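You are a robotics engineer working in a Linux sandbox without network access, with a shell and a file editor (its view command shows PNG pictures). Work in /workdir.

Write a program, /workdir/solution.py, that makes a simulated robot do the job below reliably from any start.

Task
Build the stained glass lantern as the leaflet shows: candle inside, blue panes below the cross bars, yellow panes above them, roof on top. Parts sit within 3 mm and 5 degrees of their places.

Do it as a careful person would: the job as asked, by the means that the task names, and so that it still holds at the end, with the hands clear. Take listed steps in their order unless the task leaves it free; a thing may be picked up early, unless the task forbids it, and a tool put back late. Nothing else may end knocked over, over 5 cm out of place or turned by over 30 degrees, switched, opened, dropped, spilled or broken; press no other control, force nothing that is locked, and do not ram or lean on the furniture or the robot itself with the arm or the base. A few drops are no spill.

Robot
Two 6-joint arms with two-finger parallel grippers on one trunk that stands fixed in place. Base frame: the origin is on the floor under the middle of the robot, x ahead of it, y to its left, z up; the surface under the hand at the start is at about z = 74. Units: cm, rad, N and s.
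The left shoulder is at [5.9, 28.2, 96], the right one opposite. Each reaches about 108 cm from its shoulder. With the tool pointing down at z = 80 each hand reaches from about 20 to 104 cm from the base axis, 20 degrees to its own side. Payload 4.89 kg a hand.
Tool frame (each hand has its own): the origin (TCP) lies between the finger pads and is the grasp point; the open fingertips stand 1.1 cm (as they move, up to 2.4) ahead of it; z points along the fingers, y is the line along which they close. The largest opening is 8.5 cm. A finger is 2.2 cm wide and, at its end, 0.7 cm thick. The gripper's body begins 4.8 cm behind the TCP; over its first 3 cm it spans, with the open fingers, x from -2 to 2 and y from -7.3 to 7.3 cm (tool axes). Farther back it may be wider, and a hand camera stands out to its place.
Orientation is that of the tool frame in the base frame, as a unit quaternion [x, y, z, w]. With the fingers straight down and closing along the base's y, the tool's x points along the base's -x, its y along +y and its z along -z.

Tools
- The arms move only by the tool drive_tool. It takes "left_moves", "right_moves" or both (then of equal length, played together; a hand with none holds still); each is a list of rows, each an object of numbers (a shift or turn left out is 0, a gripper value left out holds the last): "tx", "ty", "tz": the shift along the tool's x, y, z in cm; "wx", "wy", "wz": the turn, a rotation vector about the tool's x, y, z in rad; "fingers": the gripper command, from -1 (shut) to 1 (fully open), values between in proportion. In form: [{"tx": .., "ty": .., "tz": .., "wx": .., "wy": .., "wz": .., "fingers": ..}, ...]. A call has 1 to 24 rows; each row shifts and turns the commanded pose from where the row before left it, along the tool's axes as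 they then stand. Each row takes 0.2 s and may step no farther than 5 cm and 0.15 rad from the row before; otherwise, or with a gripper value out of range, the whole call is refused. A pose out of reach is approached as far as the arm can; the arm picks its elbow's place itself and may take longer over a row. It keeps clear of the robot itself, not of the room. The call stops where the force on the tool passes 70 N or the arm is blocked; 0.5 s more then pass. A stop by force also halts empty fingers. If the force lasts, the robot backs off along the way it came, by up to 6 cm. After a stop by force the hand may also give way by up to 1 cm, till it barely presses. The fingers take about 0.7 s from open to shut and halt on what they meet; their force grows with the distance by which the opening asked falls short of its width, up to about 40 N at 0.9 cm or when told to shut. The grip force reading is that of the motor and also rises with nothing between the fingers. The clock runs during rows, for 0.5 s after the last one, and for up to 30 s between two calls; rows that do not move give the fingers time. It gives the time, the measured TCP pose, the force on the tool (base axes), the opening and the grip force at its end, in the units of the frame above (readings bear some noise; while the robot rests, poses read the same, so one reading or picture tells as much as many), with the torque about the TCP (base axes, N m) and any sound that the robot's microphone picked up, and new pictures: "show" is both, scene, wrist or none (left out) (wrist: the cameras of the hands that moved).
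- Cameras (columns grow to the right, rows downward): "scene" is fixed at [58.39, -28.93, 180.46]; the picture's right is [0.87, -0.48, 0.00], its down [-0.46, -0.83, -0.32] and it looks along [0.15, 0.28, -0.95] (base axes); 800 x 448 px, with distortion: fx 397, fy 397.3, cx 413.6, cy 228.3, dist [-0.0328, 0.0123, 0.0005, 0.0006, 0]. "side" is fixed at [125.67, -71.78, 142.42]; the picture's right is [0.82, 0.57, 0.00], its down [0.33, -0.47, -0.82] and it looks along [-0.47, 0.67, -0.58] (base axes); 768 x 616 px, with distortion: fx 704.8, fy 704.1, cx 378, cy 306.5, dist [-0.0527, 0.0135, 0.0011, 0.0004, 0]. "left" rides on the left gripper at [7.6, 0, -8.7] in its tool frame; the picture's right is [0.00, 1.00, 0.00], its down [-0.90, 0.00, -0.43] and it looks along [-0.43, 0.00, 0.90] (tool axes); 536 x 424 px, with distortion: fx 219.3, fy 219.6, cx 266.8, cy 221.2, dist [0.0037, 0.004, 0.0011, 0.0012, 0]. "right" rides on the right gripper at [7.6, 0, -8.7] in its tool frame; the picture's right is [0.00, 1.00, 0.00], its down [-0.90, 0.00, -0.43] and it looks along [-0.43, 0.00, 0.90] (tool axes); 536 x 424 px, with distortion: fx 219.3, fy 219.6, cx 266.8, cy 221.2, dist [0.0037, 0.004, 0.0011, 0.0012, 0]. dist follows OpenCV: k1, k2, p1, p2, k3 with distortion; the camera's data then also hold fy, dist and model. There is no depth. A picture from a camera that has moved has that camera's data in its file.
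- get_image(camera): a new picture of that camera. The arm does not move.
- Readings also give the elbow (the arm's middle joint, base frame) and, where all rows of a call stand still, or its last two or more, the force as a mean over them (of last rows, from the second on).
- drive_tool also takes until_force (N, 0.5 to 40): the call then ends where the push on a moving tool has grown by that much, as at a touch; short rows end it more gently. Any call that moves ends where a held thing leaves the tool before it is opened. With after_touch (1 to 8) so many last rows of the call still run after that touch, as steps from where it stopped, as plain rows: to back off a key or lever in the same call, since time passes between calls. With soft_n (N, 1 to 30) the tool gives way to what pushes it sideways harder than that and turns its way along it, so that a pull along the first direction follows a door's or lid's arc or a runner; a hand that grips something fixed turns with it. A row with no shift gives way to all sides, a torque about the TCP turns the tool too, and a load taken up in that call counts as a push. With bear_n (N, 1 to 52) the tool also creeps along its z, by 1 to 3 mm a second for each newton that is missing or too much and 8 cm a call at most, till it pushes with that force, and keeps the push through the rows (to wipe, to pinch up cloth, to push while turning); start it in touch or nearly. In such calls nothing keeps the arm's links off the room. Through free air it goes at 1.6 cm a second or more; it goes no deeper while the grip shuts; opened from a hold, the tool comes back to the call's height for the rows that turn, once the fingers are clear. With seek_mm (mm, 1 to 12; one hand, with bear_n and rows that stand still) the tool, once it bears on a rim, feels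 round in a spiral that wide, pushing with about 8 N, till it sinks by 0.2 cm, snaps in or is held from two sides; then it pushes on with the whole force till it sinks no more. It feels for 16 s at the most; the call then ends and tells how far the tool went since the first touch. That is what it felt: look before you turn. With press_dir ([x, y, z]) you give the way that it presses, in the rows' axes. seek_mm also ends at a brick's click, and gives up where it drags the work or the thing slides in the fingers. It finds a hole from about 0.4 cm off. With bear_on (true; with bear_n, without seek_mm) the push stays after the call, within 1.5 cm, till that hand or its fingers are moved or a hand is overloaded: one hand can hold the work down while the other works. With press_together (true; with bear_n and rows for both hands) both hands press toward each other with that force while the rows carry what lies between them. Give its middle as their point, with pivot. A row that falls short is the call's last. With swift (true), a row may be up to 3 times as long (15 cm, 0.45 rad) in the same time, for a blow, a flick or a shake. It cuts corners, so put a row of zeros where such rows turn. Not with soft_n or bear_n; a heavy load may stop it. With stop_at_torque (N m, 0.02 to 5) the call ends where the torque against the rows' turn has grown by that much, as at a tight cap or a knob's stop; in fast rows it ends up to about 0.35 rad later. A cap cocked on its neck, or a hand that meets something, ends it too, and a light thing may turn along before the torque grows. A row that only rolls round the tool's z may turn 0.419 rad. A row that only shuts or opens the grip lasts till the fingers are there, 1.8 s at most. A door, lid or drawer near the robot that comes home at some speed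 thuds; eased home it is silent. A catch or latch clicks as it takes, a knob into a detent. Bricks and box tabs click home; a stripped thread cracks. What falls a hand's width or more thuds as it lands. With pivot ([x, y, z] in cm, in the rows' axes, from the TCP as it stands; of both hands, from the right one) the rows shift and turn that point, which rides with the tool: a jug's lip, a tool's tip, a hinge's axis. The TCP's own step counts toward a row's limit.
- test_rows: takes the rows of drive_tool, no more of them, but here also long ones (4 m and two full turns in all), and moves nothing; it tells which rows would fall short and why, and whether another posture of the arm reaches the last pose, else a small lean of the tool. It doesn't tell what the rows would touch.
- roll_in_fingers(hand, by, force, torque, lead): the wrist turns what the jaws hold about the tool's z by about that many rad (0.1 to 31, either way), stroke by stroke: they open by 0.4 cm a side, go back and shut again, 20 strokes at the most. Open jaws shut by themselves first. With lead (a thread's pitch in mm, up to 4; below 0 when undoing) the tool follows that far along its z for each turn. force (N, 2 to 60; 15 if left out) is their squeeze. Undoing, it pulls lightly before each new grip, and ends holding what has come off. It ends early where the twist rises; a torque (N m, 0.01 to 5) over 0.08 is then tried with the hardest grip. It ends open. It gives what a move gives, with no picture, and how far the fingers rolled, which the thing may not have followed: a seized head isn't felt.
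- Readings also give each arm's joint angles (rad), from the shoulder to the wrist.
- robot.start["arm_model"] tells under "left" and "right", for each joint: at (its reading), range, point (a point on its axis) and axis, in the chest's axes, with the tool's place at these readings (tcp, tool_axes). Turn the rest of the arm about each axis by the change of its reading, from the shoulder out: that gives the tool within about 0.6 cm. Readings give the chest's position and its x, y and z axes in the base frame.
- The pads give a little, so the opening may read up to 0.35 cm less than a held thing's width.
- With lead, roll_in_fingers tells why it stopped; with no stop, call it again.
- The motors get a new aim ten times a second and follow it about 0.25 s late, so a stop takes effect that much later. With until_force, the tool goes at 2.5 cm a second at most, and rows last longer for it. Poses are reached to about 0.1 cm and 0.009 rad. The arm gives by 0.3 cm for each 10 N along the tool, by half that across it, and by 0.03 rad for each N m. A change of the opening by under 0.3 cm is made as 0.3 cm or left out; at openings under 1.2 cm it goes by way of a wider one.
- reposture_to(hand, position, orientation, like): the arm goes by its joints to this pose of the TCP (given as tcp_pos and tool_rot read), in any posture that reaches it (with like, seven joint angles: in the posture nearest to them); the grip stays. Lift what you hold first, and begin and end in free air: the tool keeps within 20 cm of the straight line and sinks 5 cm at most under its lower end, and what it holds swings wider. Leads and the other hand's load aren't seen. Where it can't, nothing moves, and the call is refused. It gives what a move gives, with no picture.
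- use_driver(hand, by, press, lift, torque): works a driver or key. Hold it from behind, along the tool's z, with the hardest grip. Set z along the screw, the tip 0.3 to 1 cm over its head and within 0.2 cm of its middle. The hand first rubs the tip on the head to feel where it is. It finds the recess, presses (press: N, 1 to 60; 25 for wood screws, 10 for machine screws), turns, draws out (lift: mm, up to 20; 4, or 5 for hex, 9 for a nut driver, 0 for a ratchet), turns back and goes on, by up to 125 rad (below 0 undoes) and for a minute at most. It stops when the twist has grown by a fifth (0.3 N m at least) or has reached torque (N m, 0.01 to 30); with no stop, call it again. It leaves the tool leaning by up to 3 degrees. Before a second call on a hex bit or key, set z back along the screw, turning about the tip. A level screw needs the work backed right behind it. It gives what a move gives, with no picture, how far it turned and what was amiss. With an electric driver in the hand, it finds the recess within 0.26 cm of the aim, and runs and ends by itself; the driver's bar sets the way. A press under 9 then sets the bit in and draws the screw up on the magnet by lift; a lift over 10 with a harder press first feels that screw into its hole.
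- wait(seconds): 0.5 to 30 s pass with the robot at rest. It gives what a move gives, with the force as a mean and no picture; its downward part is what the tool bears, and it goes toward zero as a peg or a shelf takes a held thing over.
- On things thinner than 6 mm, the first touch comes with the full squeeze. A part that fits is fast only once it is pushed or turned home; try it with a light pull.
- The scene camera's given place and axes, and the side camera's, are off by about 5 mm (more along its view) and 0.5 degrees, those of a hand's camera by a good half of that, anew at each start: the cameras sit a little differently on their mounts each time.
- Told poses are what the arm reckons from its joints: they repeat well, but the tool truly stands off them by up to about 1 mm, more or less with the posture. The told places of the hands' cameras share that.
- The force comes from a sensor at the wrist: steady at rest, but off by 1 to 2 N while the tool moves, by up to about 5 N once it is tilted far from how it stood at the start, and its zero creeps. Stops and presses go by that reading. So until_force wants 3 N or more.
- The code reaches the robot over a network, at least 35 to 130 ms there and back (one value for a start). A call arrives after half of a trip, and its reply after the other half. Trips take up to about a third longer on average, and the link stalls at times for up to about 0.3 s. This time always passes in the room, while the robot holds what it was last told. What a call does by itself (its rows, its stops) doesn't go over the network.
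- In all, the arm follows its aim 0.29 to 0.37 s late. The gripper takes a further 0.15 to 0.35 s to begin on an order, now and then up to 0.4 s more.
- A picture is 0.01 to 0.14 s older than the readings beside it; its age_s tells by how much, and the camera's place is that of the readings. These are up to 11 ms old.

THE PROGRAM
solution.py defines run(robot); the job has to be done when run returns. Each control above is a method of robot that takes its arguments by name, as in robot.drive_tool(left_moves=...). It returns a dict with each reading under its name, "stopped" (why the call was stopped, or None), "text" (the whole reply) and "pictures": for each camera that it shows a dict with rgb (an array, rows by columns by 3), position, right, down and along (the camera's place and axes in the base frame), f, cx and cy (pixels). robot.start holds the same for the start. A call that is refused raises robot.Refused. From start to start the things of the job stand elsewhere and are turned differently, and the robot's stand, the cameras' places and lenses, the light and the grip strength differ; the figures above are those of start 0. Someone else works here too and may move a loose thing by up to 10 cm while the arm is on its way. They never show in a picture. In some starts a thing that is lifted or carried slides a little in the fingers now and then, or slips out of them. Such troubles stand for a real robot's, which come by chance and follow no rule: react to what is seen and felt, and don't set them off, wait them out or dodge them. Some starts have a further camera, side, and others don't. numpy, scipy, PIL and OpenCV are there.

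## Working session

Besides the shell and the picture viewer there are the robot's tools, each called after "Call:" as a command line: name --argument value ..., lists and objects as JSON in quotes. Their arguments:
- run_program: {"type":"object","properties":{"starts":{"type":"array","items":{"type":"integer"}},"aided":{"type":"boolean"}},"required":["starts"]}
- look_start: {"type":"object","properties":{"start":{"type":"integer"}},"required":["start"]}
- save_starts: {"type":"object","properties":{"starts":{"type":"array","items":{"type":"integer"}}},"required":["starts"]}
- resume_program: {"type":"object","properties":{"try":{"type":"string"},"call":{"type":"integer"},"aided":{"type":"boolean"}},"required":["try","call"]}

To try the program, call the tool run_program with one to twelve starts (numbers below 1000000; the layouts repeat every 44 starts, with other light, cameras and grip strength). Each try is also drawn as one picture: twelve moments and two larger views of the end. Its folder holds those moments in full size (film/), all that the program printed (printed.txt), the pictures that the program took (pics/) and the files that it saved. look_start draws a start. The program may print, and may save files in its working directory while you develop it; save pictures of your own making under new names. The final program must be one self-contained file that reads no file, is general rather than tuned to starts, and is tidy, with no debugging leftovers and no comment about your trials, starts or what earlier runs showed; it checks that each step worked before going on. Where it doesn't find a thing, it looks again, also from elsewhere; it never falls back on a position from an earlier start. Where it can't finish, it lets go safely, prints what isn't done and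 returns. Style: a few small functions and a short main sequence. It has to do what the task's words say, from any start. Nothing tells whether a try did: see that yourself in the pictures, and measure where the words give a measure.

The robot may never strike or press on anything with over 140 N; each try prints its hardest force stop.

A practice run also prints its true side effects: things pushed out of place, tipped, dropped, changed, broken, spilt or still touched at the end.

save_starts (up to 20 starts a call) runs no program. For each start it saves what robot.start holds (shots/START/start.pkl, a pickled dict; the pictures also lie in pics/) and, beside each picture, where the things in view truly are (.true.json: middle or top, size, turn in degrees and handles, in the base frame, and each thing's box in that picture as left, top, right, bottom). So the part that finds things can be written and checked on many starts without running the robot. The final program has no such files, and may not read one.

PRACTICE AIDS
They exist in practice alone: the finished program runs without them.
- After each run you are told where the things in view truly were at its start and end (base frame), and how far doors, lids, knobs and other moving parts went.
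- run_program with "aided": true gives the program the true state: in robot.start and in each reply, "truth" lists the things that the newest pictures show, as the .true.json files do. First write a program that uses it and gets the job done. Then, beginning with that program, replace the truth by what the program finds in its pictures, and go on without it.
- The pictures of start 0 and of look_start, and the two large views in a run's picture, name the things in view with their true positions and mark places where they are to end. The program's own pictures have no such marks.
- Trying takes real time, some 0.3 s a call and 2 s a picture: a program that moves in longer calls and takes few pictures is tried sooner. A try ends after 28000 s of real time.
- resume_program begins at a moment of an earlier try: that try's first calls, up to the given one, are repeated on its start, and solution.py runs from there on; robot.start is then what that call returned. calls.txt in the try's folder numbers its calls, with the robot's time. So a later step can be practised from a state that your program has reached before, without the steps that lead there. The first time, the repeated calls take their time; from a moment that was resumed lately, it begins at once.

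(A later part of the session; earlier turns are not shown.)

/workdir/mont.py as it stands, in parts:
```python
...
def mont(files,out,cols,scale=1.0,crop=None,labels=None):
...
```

View /tmp/a.png

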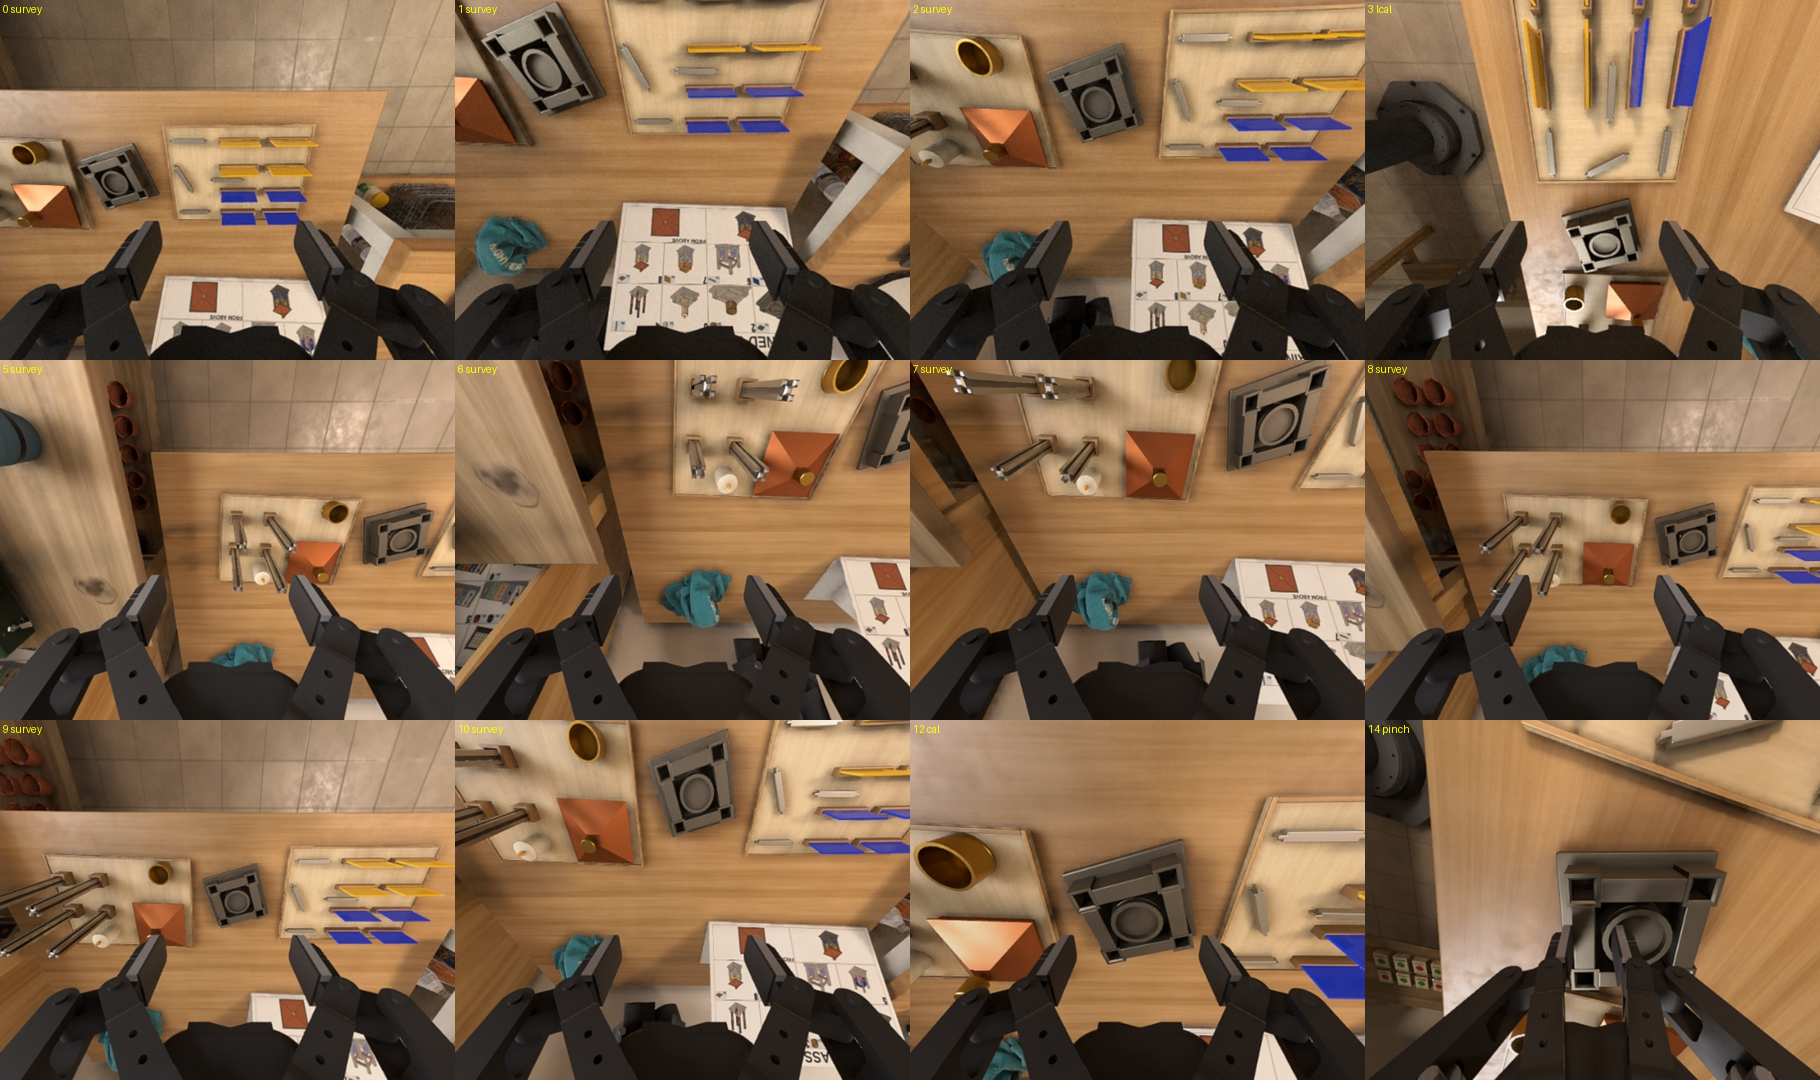

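```bash
cd /workdir; ls; ls dev runs; cat dev/lib0.py; cat dev/meas.py; cat mont.py
```

```text
dev
mont.py
pics
runs
shots
solution.py
start0
summ.py
dev:
e1.py
e2.py
e3.py
e4.py
e5.py
lib0.py
m1.py
m2.py
m3.py
m4.py
meas.py
mountR0.npy
sh.py

runs:
003_start0
004_start0
004_start1
004_start2
004_start3
005_start0
006_start0
007_start0
007_start12
007_start13
007_start15
007_start17
007_start32
007_start37
007_start5
007_start7
007_start8
import numpy as np, cv2, pickle, time
from scipy.spatial.transform import Rotation as Rot
DOWN=np.diag([-1.,1,-1])
OUT=open('out.txt','w',buffering=1)
np.set_printoptions(precision=3,suppress=True,linewidth=200)
def say(*a): print(*a,file=OUT)
def rz(a): return Rot.from_rotvec([0,0,a]).as_matrix()
def down(yaw=0,tilt=0,roll=0):
    return rz(np.radians(yaw))@DOWN@Rot.from_rotvec([np.radians(roll),np.radians(tilt),0]).as_matrix()
def split(R):
    z=R[:,2]; ax=np.cross([0,0,-1.],z); n=np.linalg.norm(ax)
    sw=ax/max(n,1e-12)*np.arctan2(n,-z[2]); T=Rot.from_rotvec(-sw).as_matrix()@R@DOWN
    return np.array([sw[0],sw[1],np.arctan2(T[1,0],T[0,0])])
def join(v): return Rot.from_rotvec([v[0],v[1],0]).as_matrix()@rz(v[2])@DOWN
CAM_P=np.array([7.6,0,-8.7]); CAM_A=np.array([-0.429,0,0.9033])
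LOG=[]
def tips(w): return float(np.interp(w,[0,1.5,3,4.5,6,7.3,8.5],[2.4,2.4,2.33,2.17,1.9,1.55,1.1]))
class Arm:
    def __init__(s,robot,side):
        s.r=robot; s.side=side; s.up(robot.start); s.sync()
    def sync(s): s.cp,s.cR=s.p.copy(),s.R.copy()
    def up(s,rep):
        s.rep=rep; s.p=np.array(rep[s.side+'_tcp_pos'],float); s.R=Rot.from_quat(rep[s.side+'_tool_rot']).as_matrix()
        s.w=rep[s.side+'_width']; s.f=np.array(rep[s.side+'_wrist_force']); s.q=np.array(rep[s.side+'_joint angles']); s.m=np.array(rep[s.side+'_wrist_torque'])
        return rep
    def rows(s,p,R,step=4.8):
        a,b=split(s.cR),split(R); p0=s.cp
        n=int(max(1,np.ceil(np.linalg.norm(p-p0)/step),np.ceil(np.linalg.norm(b-a)/0.135)))
        out=[]
        for i in range(n):
            Ri,Rj=join(a+(b-a)*i/n),join(a+(b-a)*(i+1)/n)
            out.append(dict(zip(['tx','ty','tz','wx','wy','wz'],map(float,[*(Ri.T@(p-p0)/n),*Rot.from_matrix(Ri.T@Rj).as_rotvec()]))))
        s.cp,s.cR=p.copy(),R.copy()
        return out
    def drive(s,rows,**k):
        for i in range(0,len(rows),24):
            rep=s.up(s.r.drive_tool(**{s.side+'_moves':rows[i:i+24]},**k))
            extra=[l for l in rep['text'].split('\n') if not l.startswith(('left_','right_','chest','t:','left joints','right joints'))]
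            if extra and 'changed by as much' not in extra[0]: say('   TEXT',extra)
            if rep['stopped']: break
        return rep
    def go(s,p,R=None,step=4.8,still=0,**k):
        p=np.array(p,float); R=s.cR if R is None else R
        p0,a,b=s.cp.copy(),split(s.cR),split(R)
        rep=s.drive(s.rows(p,R,step)+[{}]*still,**k)
        if rep['stopped']:
            u=(s.p-p0)@(p-p0)/max(1e-9,(p-p0)@(p-p0)); s.cp=p0+u*(p-p0); s.cR=join(a+u*(b-a))
        if rep['stopped'] or 'until_force' in k or np.abs(s.p-p).max()>.25 or still: say(s.side[0],'t',rep['t'],'p',s.p,'err',(s.p-s.cp).round(2),Rot.from_matrix(s.R@s.cR.T).as_rotvec(),'F',s.f,s.m,'w',s.w,'STOP' if rep['stopped'] else '')
        return rep
    def by(s,d,**k): return s.go(s.cp+d,**k)
    def grip(s,w,**k):
        rep=s.drive([{'fingers':float(np.clip(2*w/8.5-1,-1,1))}],**k)
        say(s.side,'grip',w,'->',s.w,rep[s.side+'_grasp_force'],'F',s.f)
        return rep
    def pic(s,tag='',other=None):
        rep=s.r.get_image(camera=s.side)
        pc=rep['pictures'][s.side]
        LOG.append(dict(tag=tag,side=s.side,pic=pc,p=s.p.copy(),R=s.R.copy(),w=s.w,truth=rep.get('truth'),other=other and (other.p.copy(),other.R.copy(),other.w)))
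        say('PIC',len(LOG)-1,tag); dump()
        return pc
    def view(s,target,dist,R,tag=''):
        p=np.array(target,float)-R@(CAM_P+dist*CAM_A)
        s.go(p,R); return s.pic(tag)
def dump(): pickle.dump(LOG,open('log.pkl','wb'))
def camlook(cam,target,roll=0):
    a=np.array(target,float)-cam; a/=np.linalg.norm(a)
    r=np.cross(a,[0,0,1.]); r/=np.linalg.norm(r); r=-r
    A=np.array([r,np.cross(a,r),a]).T@rz(np.radians(roll))
    C=np.array([[0,1,0],[-.9033,0,-.429],[-.429,0,.9033]]).T
    R=A@C.T
    return np.array(cam)-R@CAM_P,R
import numpy as np, cv2, pickle
from scipy.spatial.transform import Rotation as Rot
from scipy.ndimage import map_coordinates, gaussian_filter
from scipy.optimize import least_squares
def rz(a): return Rot.from_rotvec([0,0,a]).as_matrix()
def campose(pc,m):
    A=np.array([pc['right'],pc['down'],pc['along']]).T
    U,_,V=np.linalg.svd(A); A=U@V
    return np.array(pc['position'])+A@m[:3], A@Rot.from_rotvec(m[3:6]).as_matrix()
def proj(pc,m,P):
    c,A=campose(pc,m); q=(P-c)@A; x=q[...,0]/q[...,2]; y=q[...,1]/q[...,2]
    k1,k2,p1,p2,k3=pc['dist']; r=x*x+y*y; g=1+r*(k1+r*(k2+r*k3))
    return np.stack([pc['f']*(x*g+2*p1*x*y+p2*(r+2*x*x))+pc['cx'],pc['fy']*(y*g+p1*(r+2*y*y)+2*p2*x*y)+pc['cy']],-1)
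def rect(pc,m,o,ex,ey,hw,hh,res=80,gain=1.0,grid=1.0):
    u,v=np.meshgrid(np.arange(-hw*res,hw*res+1)/res,np.arange(-hh*res,hh*res+1)/res)
    P=np.array(o)+u[...,None]*np.array(ex)-v[...,None]*np.array(ey)
    uv=proj(pc,m,P).astype(np.float32)
    im=cv2.remap(pc['rgb'],uv[...,0],uv[...,1],cv2.INTER_CUBIC)
    im=np.clip(im*gain,0,255).astype(np.uint8)
    if grid:
        for gx in np.arange(-np.floor(hw/grid),hw/grid+1e-6)*grid:
            for gy in np.arange(-np.floor(hh/grid),hh/grid+1e-6)*grid:
                cv2.circle(im,(int((gx+hw)*res),int((hh-gy)*res)),2,(255,0,0) if gx*gy else (0,255,0),-1)
    return im
def square(cx,cy,z,hx,hy,n=6,f=0.8):
    t=np.linspace(-f,f,n);P=[];T=[]
    for s in(-1,1):
        P+= [[cx+a*hx,cy+s*hy,z] for a in t]; T+=[[1,0,0]]*n
        P+= [[cx+s*hx,cy+a*hy,z] for a in t]; T+=[[0,1,0]]*n
    return np.array(P,float),np.array(T,float)
def circle(z,r,n=40):
    a=np.arange(n)*2*np.pi/n
    return np.c_[r*np.cos(a),r*np.sin(a),z+0*a],np.c_[-np.sin(a),np.cos(a),0*a]
def cat(l): return np.vstack([a for a,b in l]),np.vstack([b for a,b in l])
def search(pc,m,P,T,rad):
    uv=proj(pc,m,P); t=proj(pc,m,P+0.01*T)-uv; t/=np.linalg.norm(t,axis=1)[:,None]; n=t[:,::-1]*[1,-1]
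    s=np.arange(-rad-.5,rad+.51,0.25)
    if 'lin' not in pc: pc['lin']=gaussian_filter(pc['rgb'].astype(float),(.5,.5,0))
    q=uv[:,None,None]+s[None,:,None,None]*n[:,None,None]+np.array([-1,0,1])[None,None,:,None]*t[:,None,None]
    v=np.stack([map_coordinates(pc['lin'][...,c],[q[...,1],q[...,0]],order=1,mode='nearest') for c in range(3)],-1).mean(2)
    g=np.linalg.norm(v[:,4:]-v[:,:-4],axis=2); s=s[2:-2]
    k=np.argmax(g*np.exp(-.5*(s/rad)**2),1); i=np.arange(len(k)); k=np.clip(k,1,len(s)-2)
    a,b,c=g[i,k-1],g[i,k],g[i,k+1]; d=np.clip(.5*(a-c)/(a-2*b+c-1e-9),-1,1)
    ok=(b>=a*.98)&(b>=c*.98)&(b>4)&(uv[:,0]>3)&(uv[:,0]<532)&(uv[:,1]>3)&(uv[:,1]<420)
    return uv+n*(s[k]+d*.25)[:,None],n,ok*np.minimum(1,b/15)
def fit(pcs,model,x0,sig,rads=(6,4,3,2,1.5,1.5)):
    """x = mount(6) + model params; model(x[6:], cam) -> P,T world"""
    x=x0.copy()
    for rad in rads:
        obs=[search(pc,x[:6],*model(x[6:],pc),rad) for pc in pcs]
        def res(x):
            return np.concatenate([((proj(pc,x[:6],model(x[6:],pc)[0])-u)*n).sum(1)*w for pc,(u,n,w) in zip(pcs,obs)]+[(x-x0)/sig*.3])
        r=least_squares(res,x,loss='cauchy',f_scale=rad/4,x_scale=sig); x=r.x
    print('med res',np.median(np.abs(r.fun[r.fun!=0])))
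    return x
def draw(pc,m,P,s=5,pad=15,gain=1.3):
    uv=proj(pc,m,P); lo=np.maximum(0,uv.min(0)-pad).astype(int); hi=np.minimum([535,423],uv.max(0)+pad).astype(int)
    im=cv2.resize(pc['rgb'][lo[1]:hi[1],lo[0]:hi[0]],None,fx=s,fy=s,interpolation=cv2.INTER_CUBIC)
    im=np.clip(im*gain,0,255).astype(np.uint8)
    for p in (uv-lo+.5)*s-.5: cv2.circle(im,(int(round(p[0])),int(round(p[1]))),1,(0,255,0),-1)
    return im
import sys
from PIL import Image, ImageDraw
def mont(files,out,cols,scale=1.0,crop=None,labels=None):
    ims=[Image.open(f).convert('RGB') if isinstance(f,str) else Image.fromarray(f) for f in files]
    if crop: ims=[i.crop(crop) for i in ims]
    ims=[i.resize((int(i.width*scale),int(i.height*scale)),Image.LANCZOS) for i in ims]
    w=max(i.width for i in ims);h=max(i.height for i in ims)
    rows=(len(ims)+cols-1)//cols
    M=Image.new('RGB',(w*cols,h*rows))
    for k,i in enumerate(ims):
        M.paste(i,(k%cols*w,k//cols*h))
        ImageDraw.Draw(M).text((k%cols*w+3,k//cols*h+3),str(labels[k]) if labels else (files[k][-34:] if isinstance(files[k],str) else str(k)),fill=(255,255,0))
    M.save(out)
if __name__=='__main__':
    mont(sys.argv[4:],sys.argv[1],int(sys.argv[2]),float(sys.argv[3]))
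```

View /workdir/start0/pics/000_side.png

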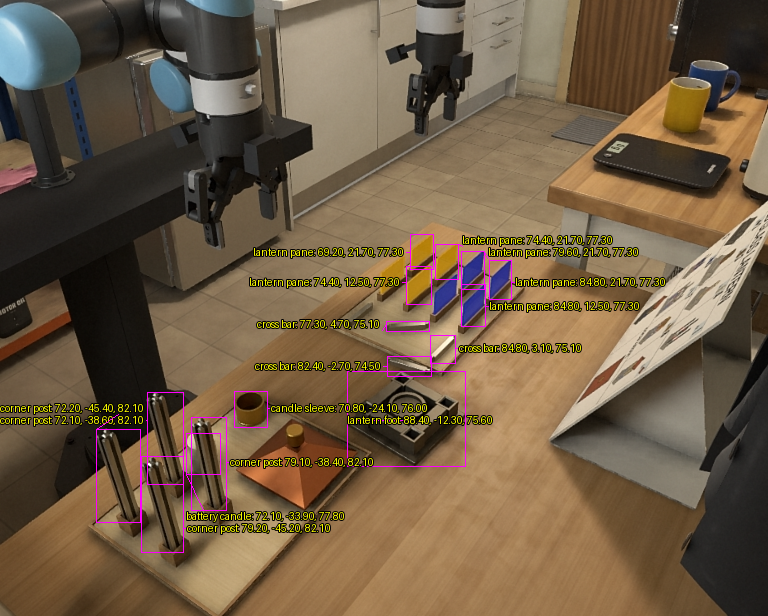

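View /workdir/start0/pics/000_scene.png

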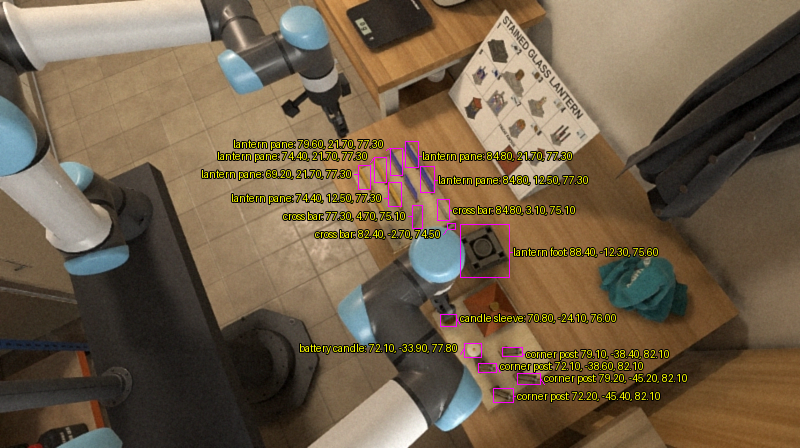

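```bash
cd /workdir; cat dev/sh.py; cat dev/e5.py; python dev/sh.py runs/007_start0 3 1.0 0 1 2 5 6 7 8 9 10; cat summ.py
```

```text
import sys,pickle,glob; sys.path.append('..'); from mont import mont
L=pickle.load(open(glob.glob(f'../runs/{sys.argv[1]}*/log.pkl')[0],'rb'))
idx=[int(a) for a in sys.argv[4:]] or range(len(L))
mont([L[i]['pic']['rgb'] for i in idx],'/tmp/a.png',int(sys.argv[2]),float(sys.argv[3]),labels=[f"{i} {L[i]['tag']}" for i in idx])
def run(robot):
    L,R=Arm(robot,'left'),Arm(robot,'right')
    truth=robot.start['truth']; truth=truth['things'] if isinstance(truth,dict) else truth
    ft=[t for t in truth if t['name']=='lantern foot'][0]
    foot=np.array(ft['centre'][:2]); fy=(ft['yaw']+45)%90-45
    def look(A,p,Rm,tag): A.go(p,Rm,still=1); A.pic(tag)
    for p,t in [((75,16,102),0),((87,14,102),-15),((83,0,100),-15)]: look(L,p,down(0,t),'survey')
    look(L,(80,8,92),down(-90),'lcal'); look(L,(78,8,92),down(60),'lcal')
    L.go((60,28,104),down(0))
    for p,t in [((75,-42,103),0),((88,-42,103),-15),((88,-26,102),-15),((75,-26,102),0),((75,-8,102),0),((87,-8,102),-15)]: look(R,p,down(0,t),'survey')
    for yaw,t in [(-70,0),(0,-10),(70,0)]:
        Rm=down(yaw,t); R.go(np.array([*foot,77.2])-Rm@(CAM_P+16*CAM_A)+[-2,0,0],Rm,still=1); R.pic('cal')
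    # drag the foot
    Rm=down(fy+90 if fy<0 else fy-90); out=Rm[:,1]*(-np.sign(Rm[0,1]))
    g=np.array([*foot,0])+out*3.17
    R.go(g+[0,0,84],Rm); R.grip(4.2); R.go(g+[0,0,80]); R.go(g+[0,0,78],until_force=4); R.by([0,0,.15]); R.grip(0); R.pic('pinch')
    dx=min(9,foot[0]-76)
    Rn=rz(np.radians(-fy))@Rm; c=np.array([*foot,0]); 
    R.go(c+rz(np.radians(-fy))@(R.cp-c),Rn,step=1,still=1); R.by([-dx,0,0],step=1,still=1); R.grip(4.2); R.by([0,0,6]); R.pic('moved')
import json,glob,pickle,sys
for s in range(44):
    try: st=pickle.load(open(f'shots/{s}/start.pkl','rb'))
    except: continue
    th={}
    for c in ['scene','side','left','right']:
        for t in json.load(open(f'shots/{s}/pics/000_{c}.true.json'))['things']:
            th[(t['name'],tuple(t['centre']))]=t
    print('==',s,st['left_tcp_pos'],st['right_tcp_pos'],st['chest position'],list(st['pictures']), st['pictures']['left']['rgb'].shape, st['pictures']['left']['f'])
    for n in sorted(set(k[0] for k in th)):
        ts=[t for k,t in sorted(th.items()) if k[0]==n]
        print('  ',n,set(tuple(t['size']) for t in ts),' '.join(f"({t['centre'][0]},{t['centre'][1]},{t['centre'][2]}|{t['yaw']:.0f}{'' if not t['tilt'] else ' T'+str(t['tilt'])})" for t in ts))Traceback (most recent call last):
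  File "/workdir/dev/sh.py", line 2, in <module>
    L=pickle.load(open(glob.glob(f'../runs/{sys.argv[1]}*/log.pkl')[0],'rb'))
                       ~~~~~~~~~~~~~~~~~~~~~~~~~~~~~~~~~~~~~~~~~~~~^^^
IndexError: list index out of range
```

```bash
cd /workdir/dev; python sh.py 007_start0 3 1.0 0 1 2 5 6 7 8 9 10
```

```text
(no output)
```

View /tmp/a.png

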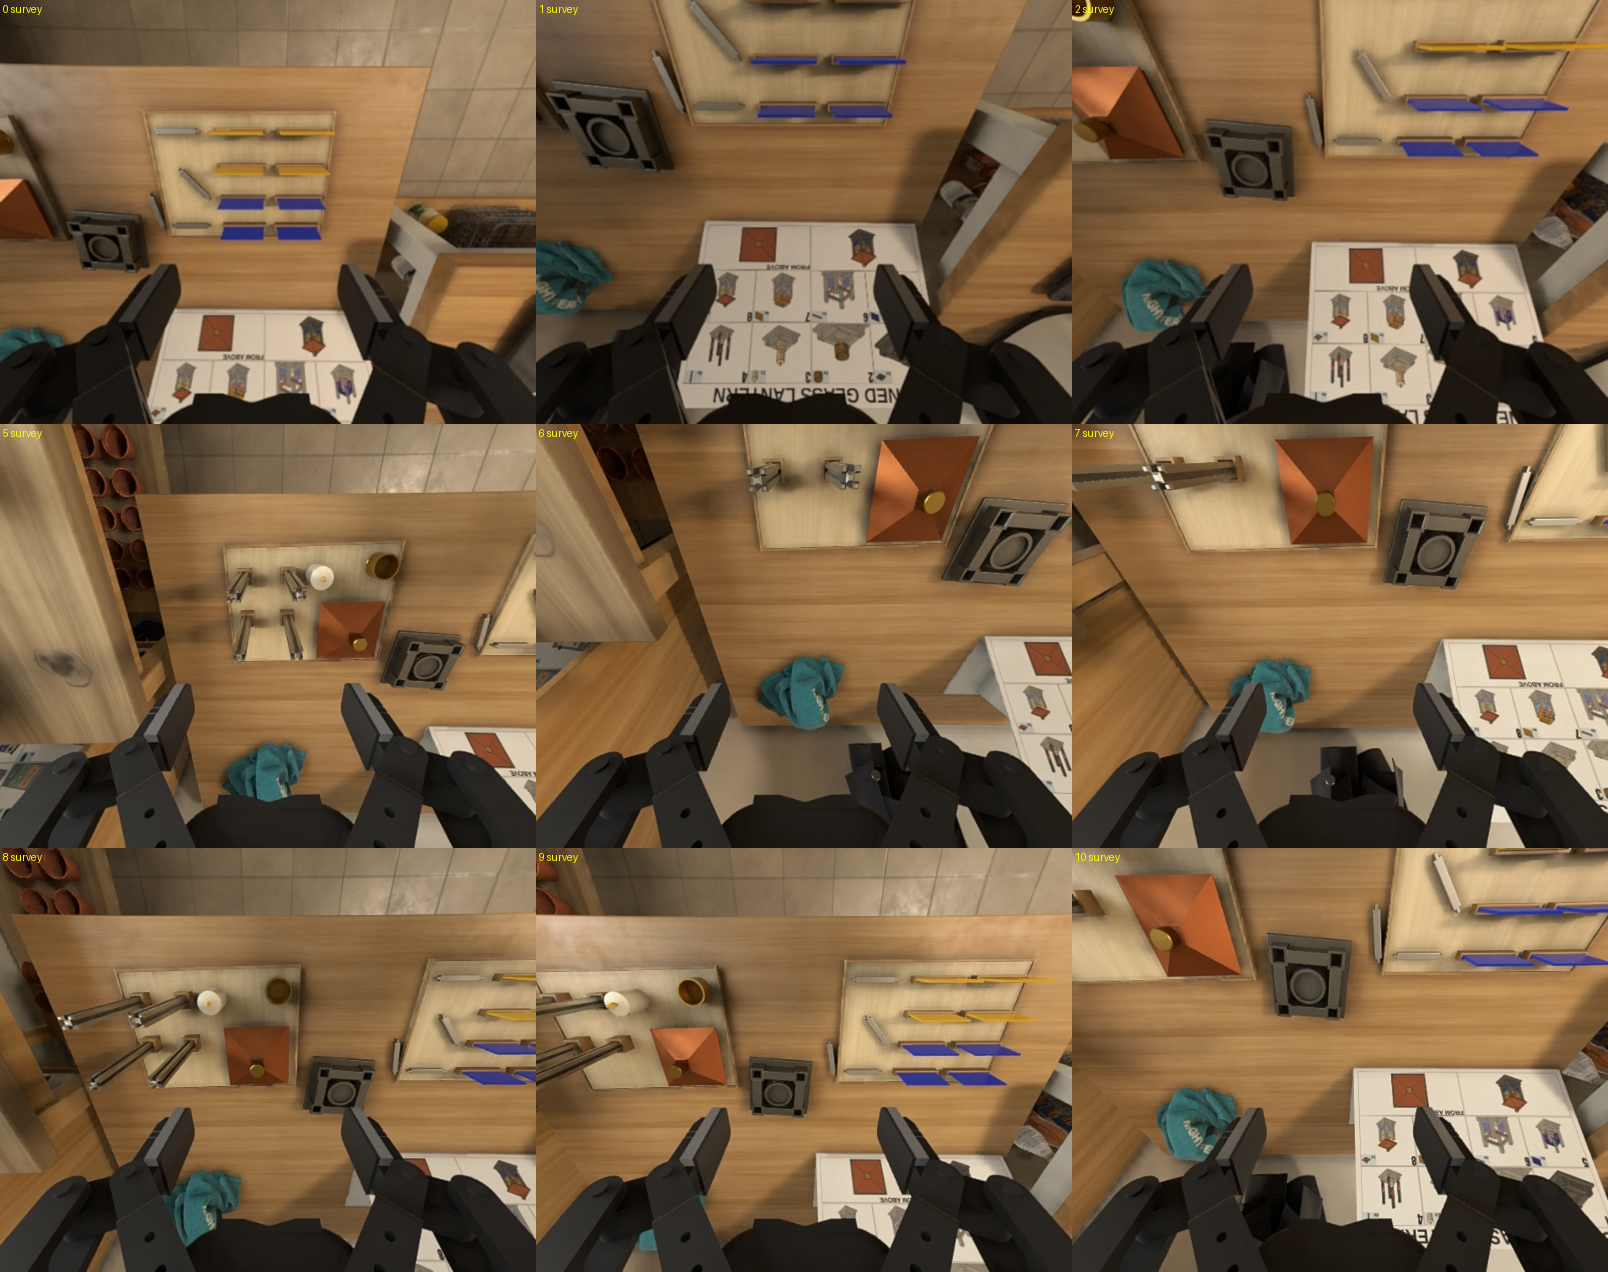

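```bash
cd /workdir/dev; cat > /tmp/s.py <<'E'
import pickle,sys; sys.path.append('/workdir'); from mont import mont
ims=[];lab=[]
for s in (5,7,8,12,13,15,17,32,37):
    L=pickle.load(open(f'/workdir/runs/007_start{s}/log.pkl','rb'))
    for i in (0,9,5): ims.append(L[i]['pic']['rgb'][40:320]); lab.append(f'{s}:{i}')
mont(ims[:15],'/tmp/a.png',3,1.0,labels=lab[:15]); mont(ims[15:],'/tmp/b.png',3,1.0,labels=lab[15:])
E
python /tmp/s.py
```

```text
(no output)
```

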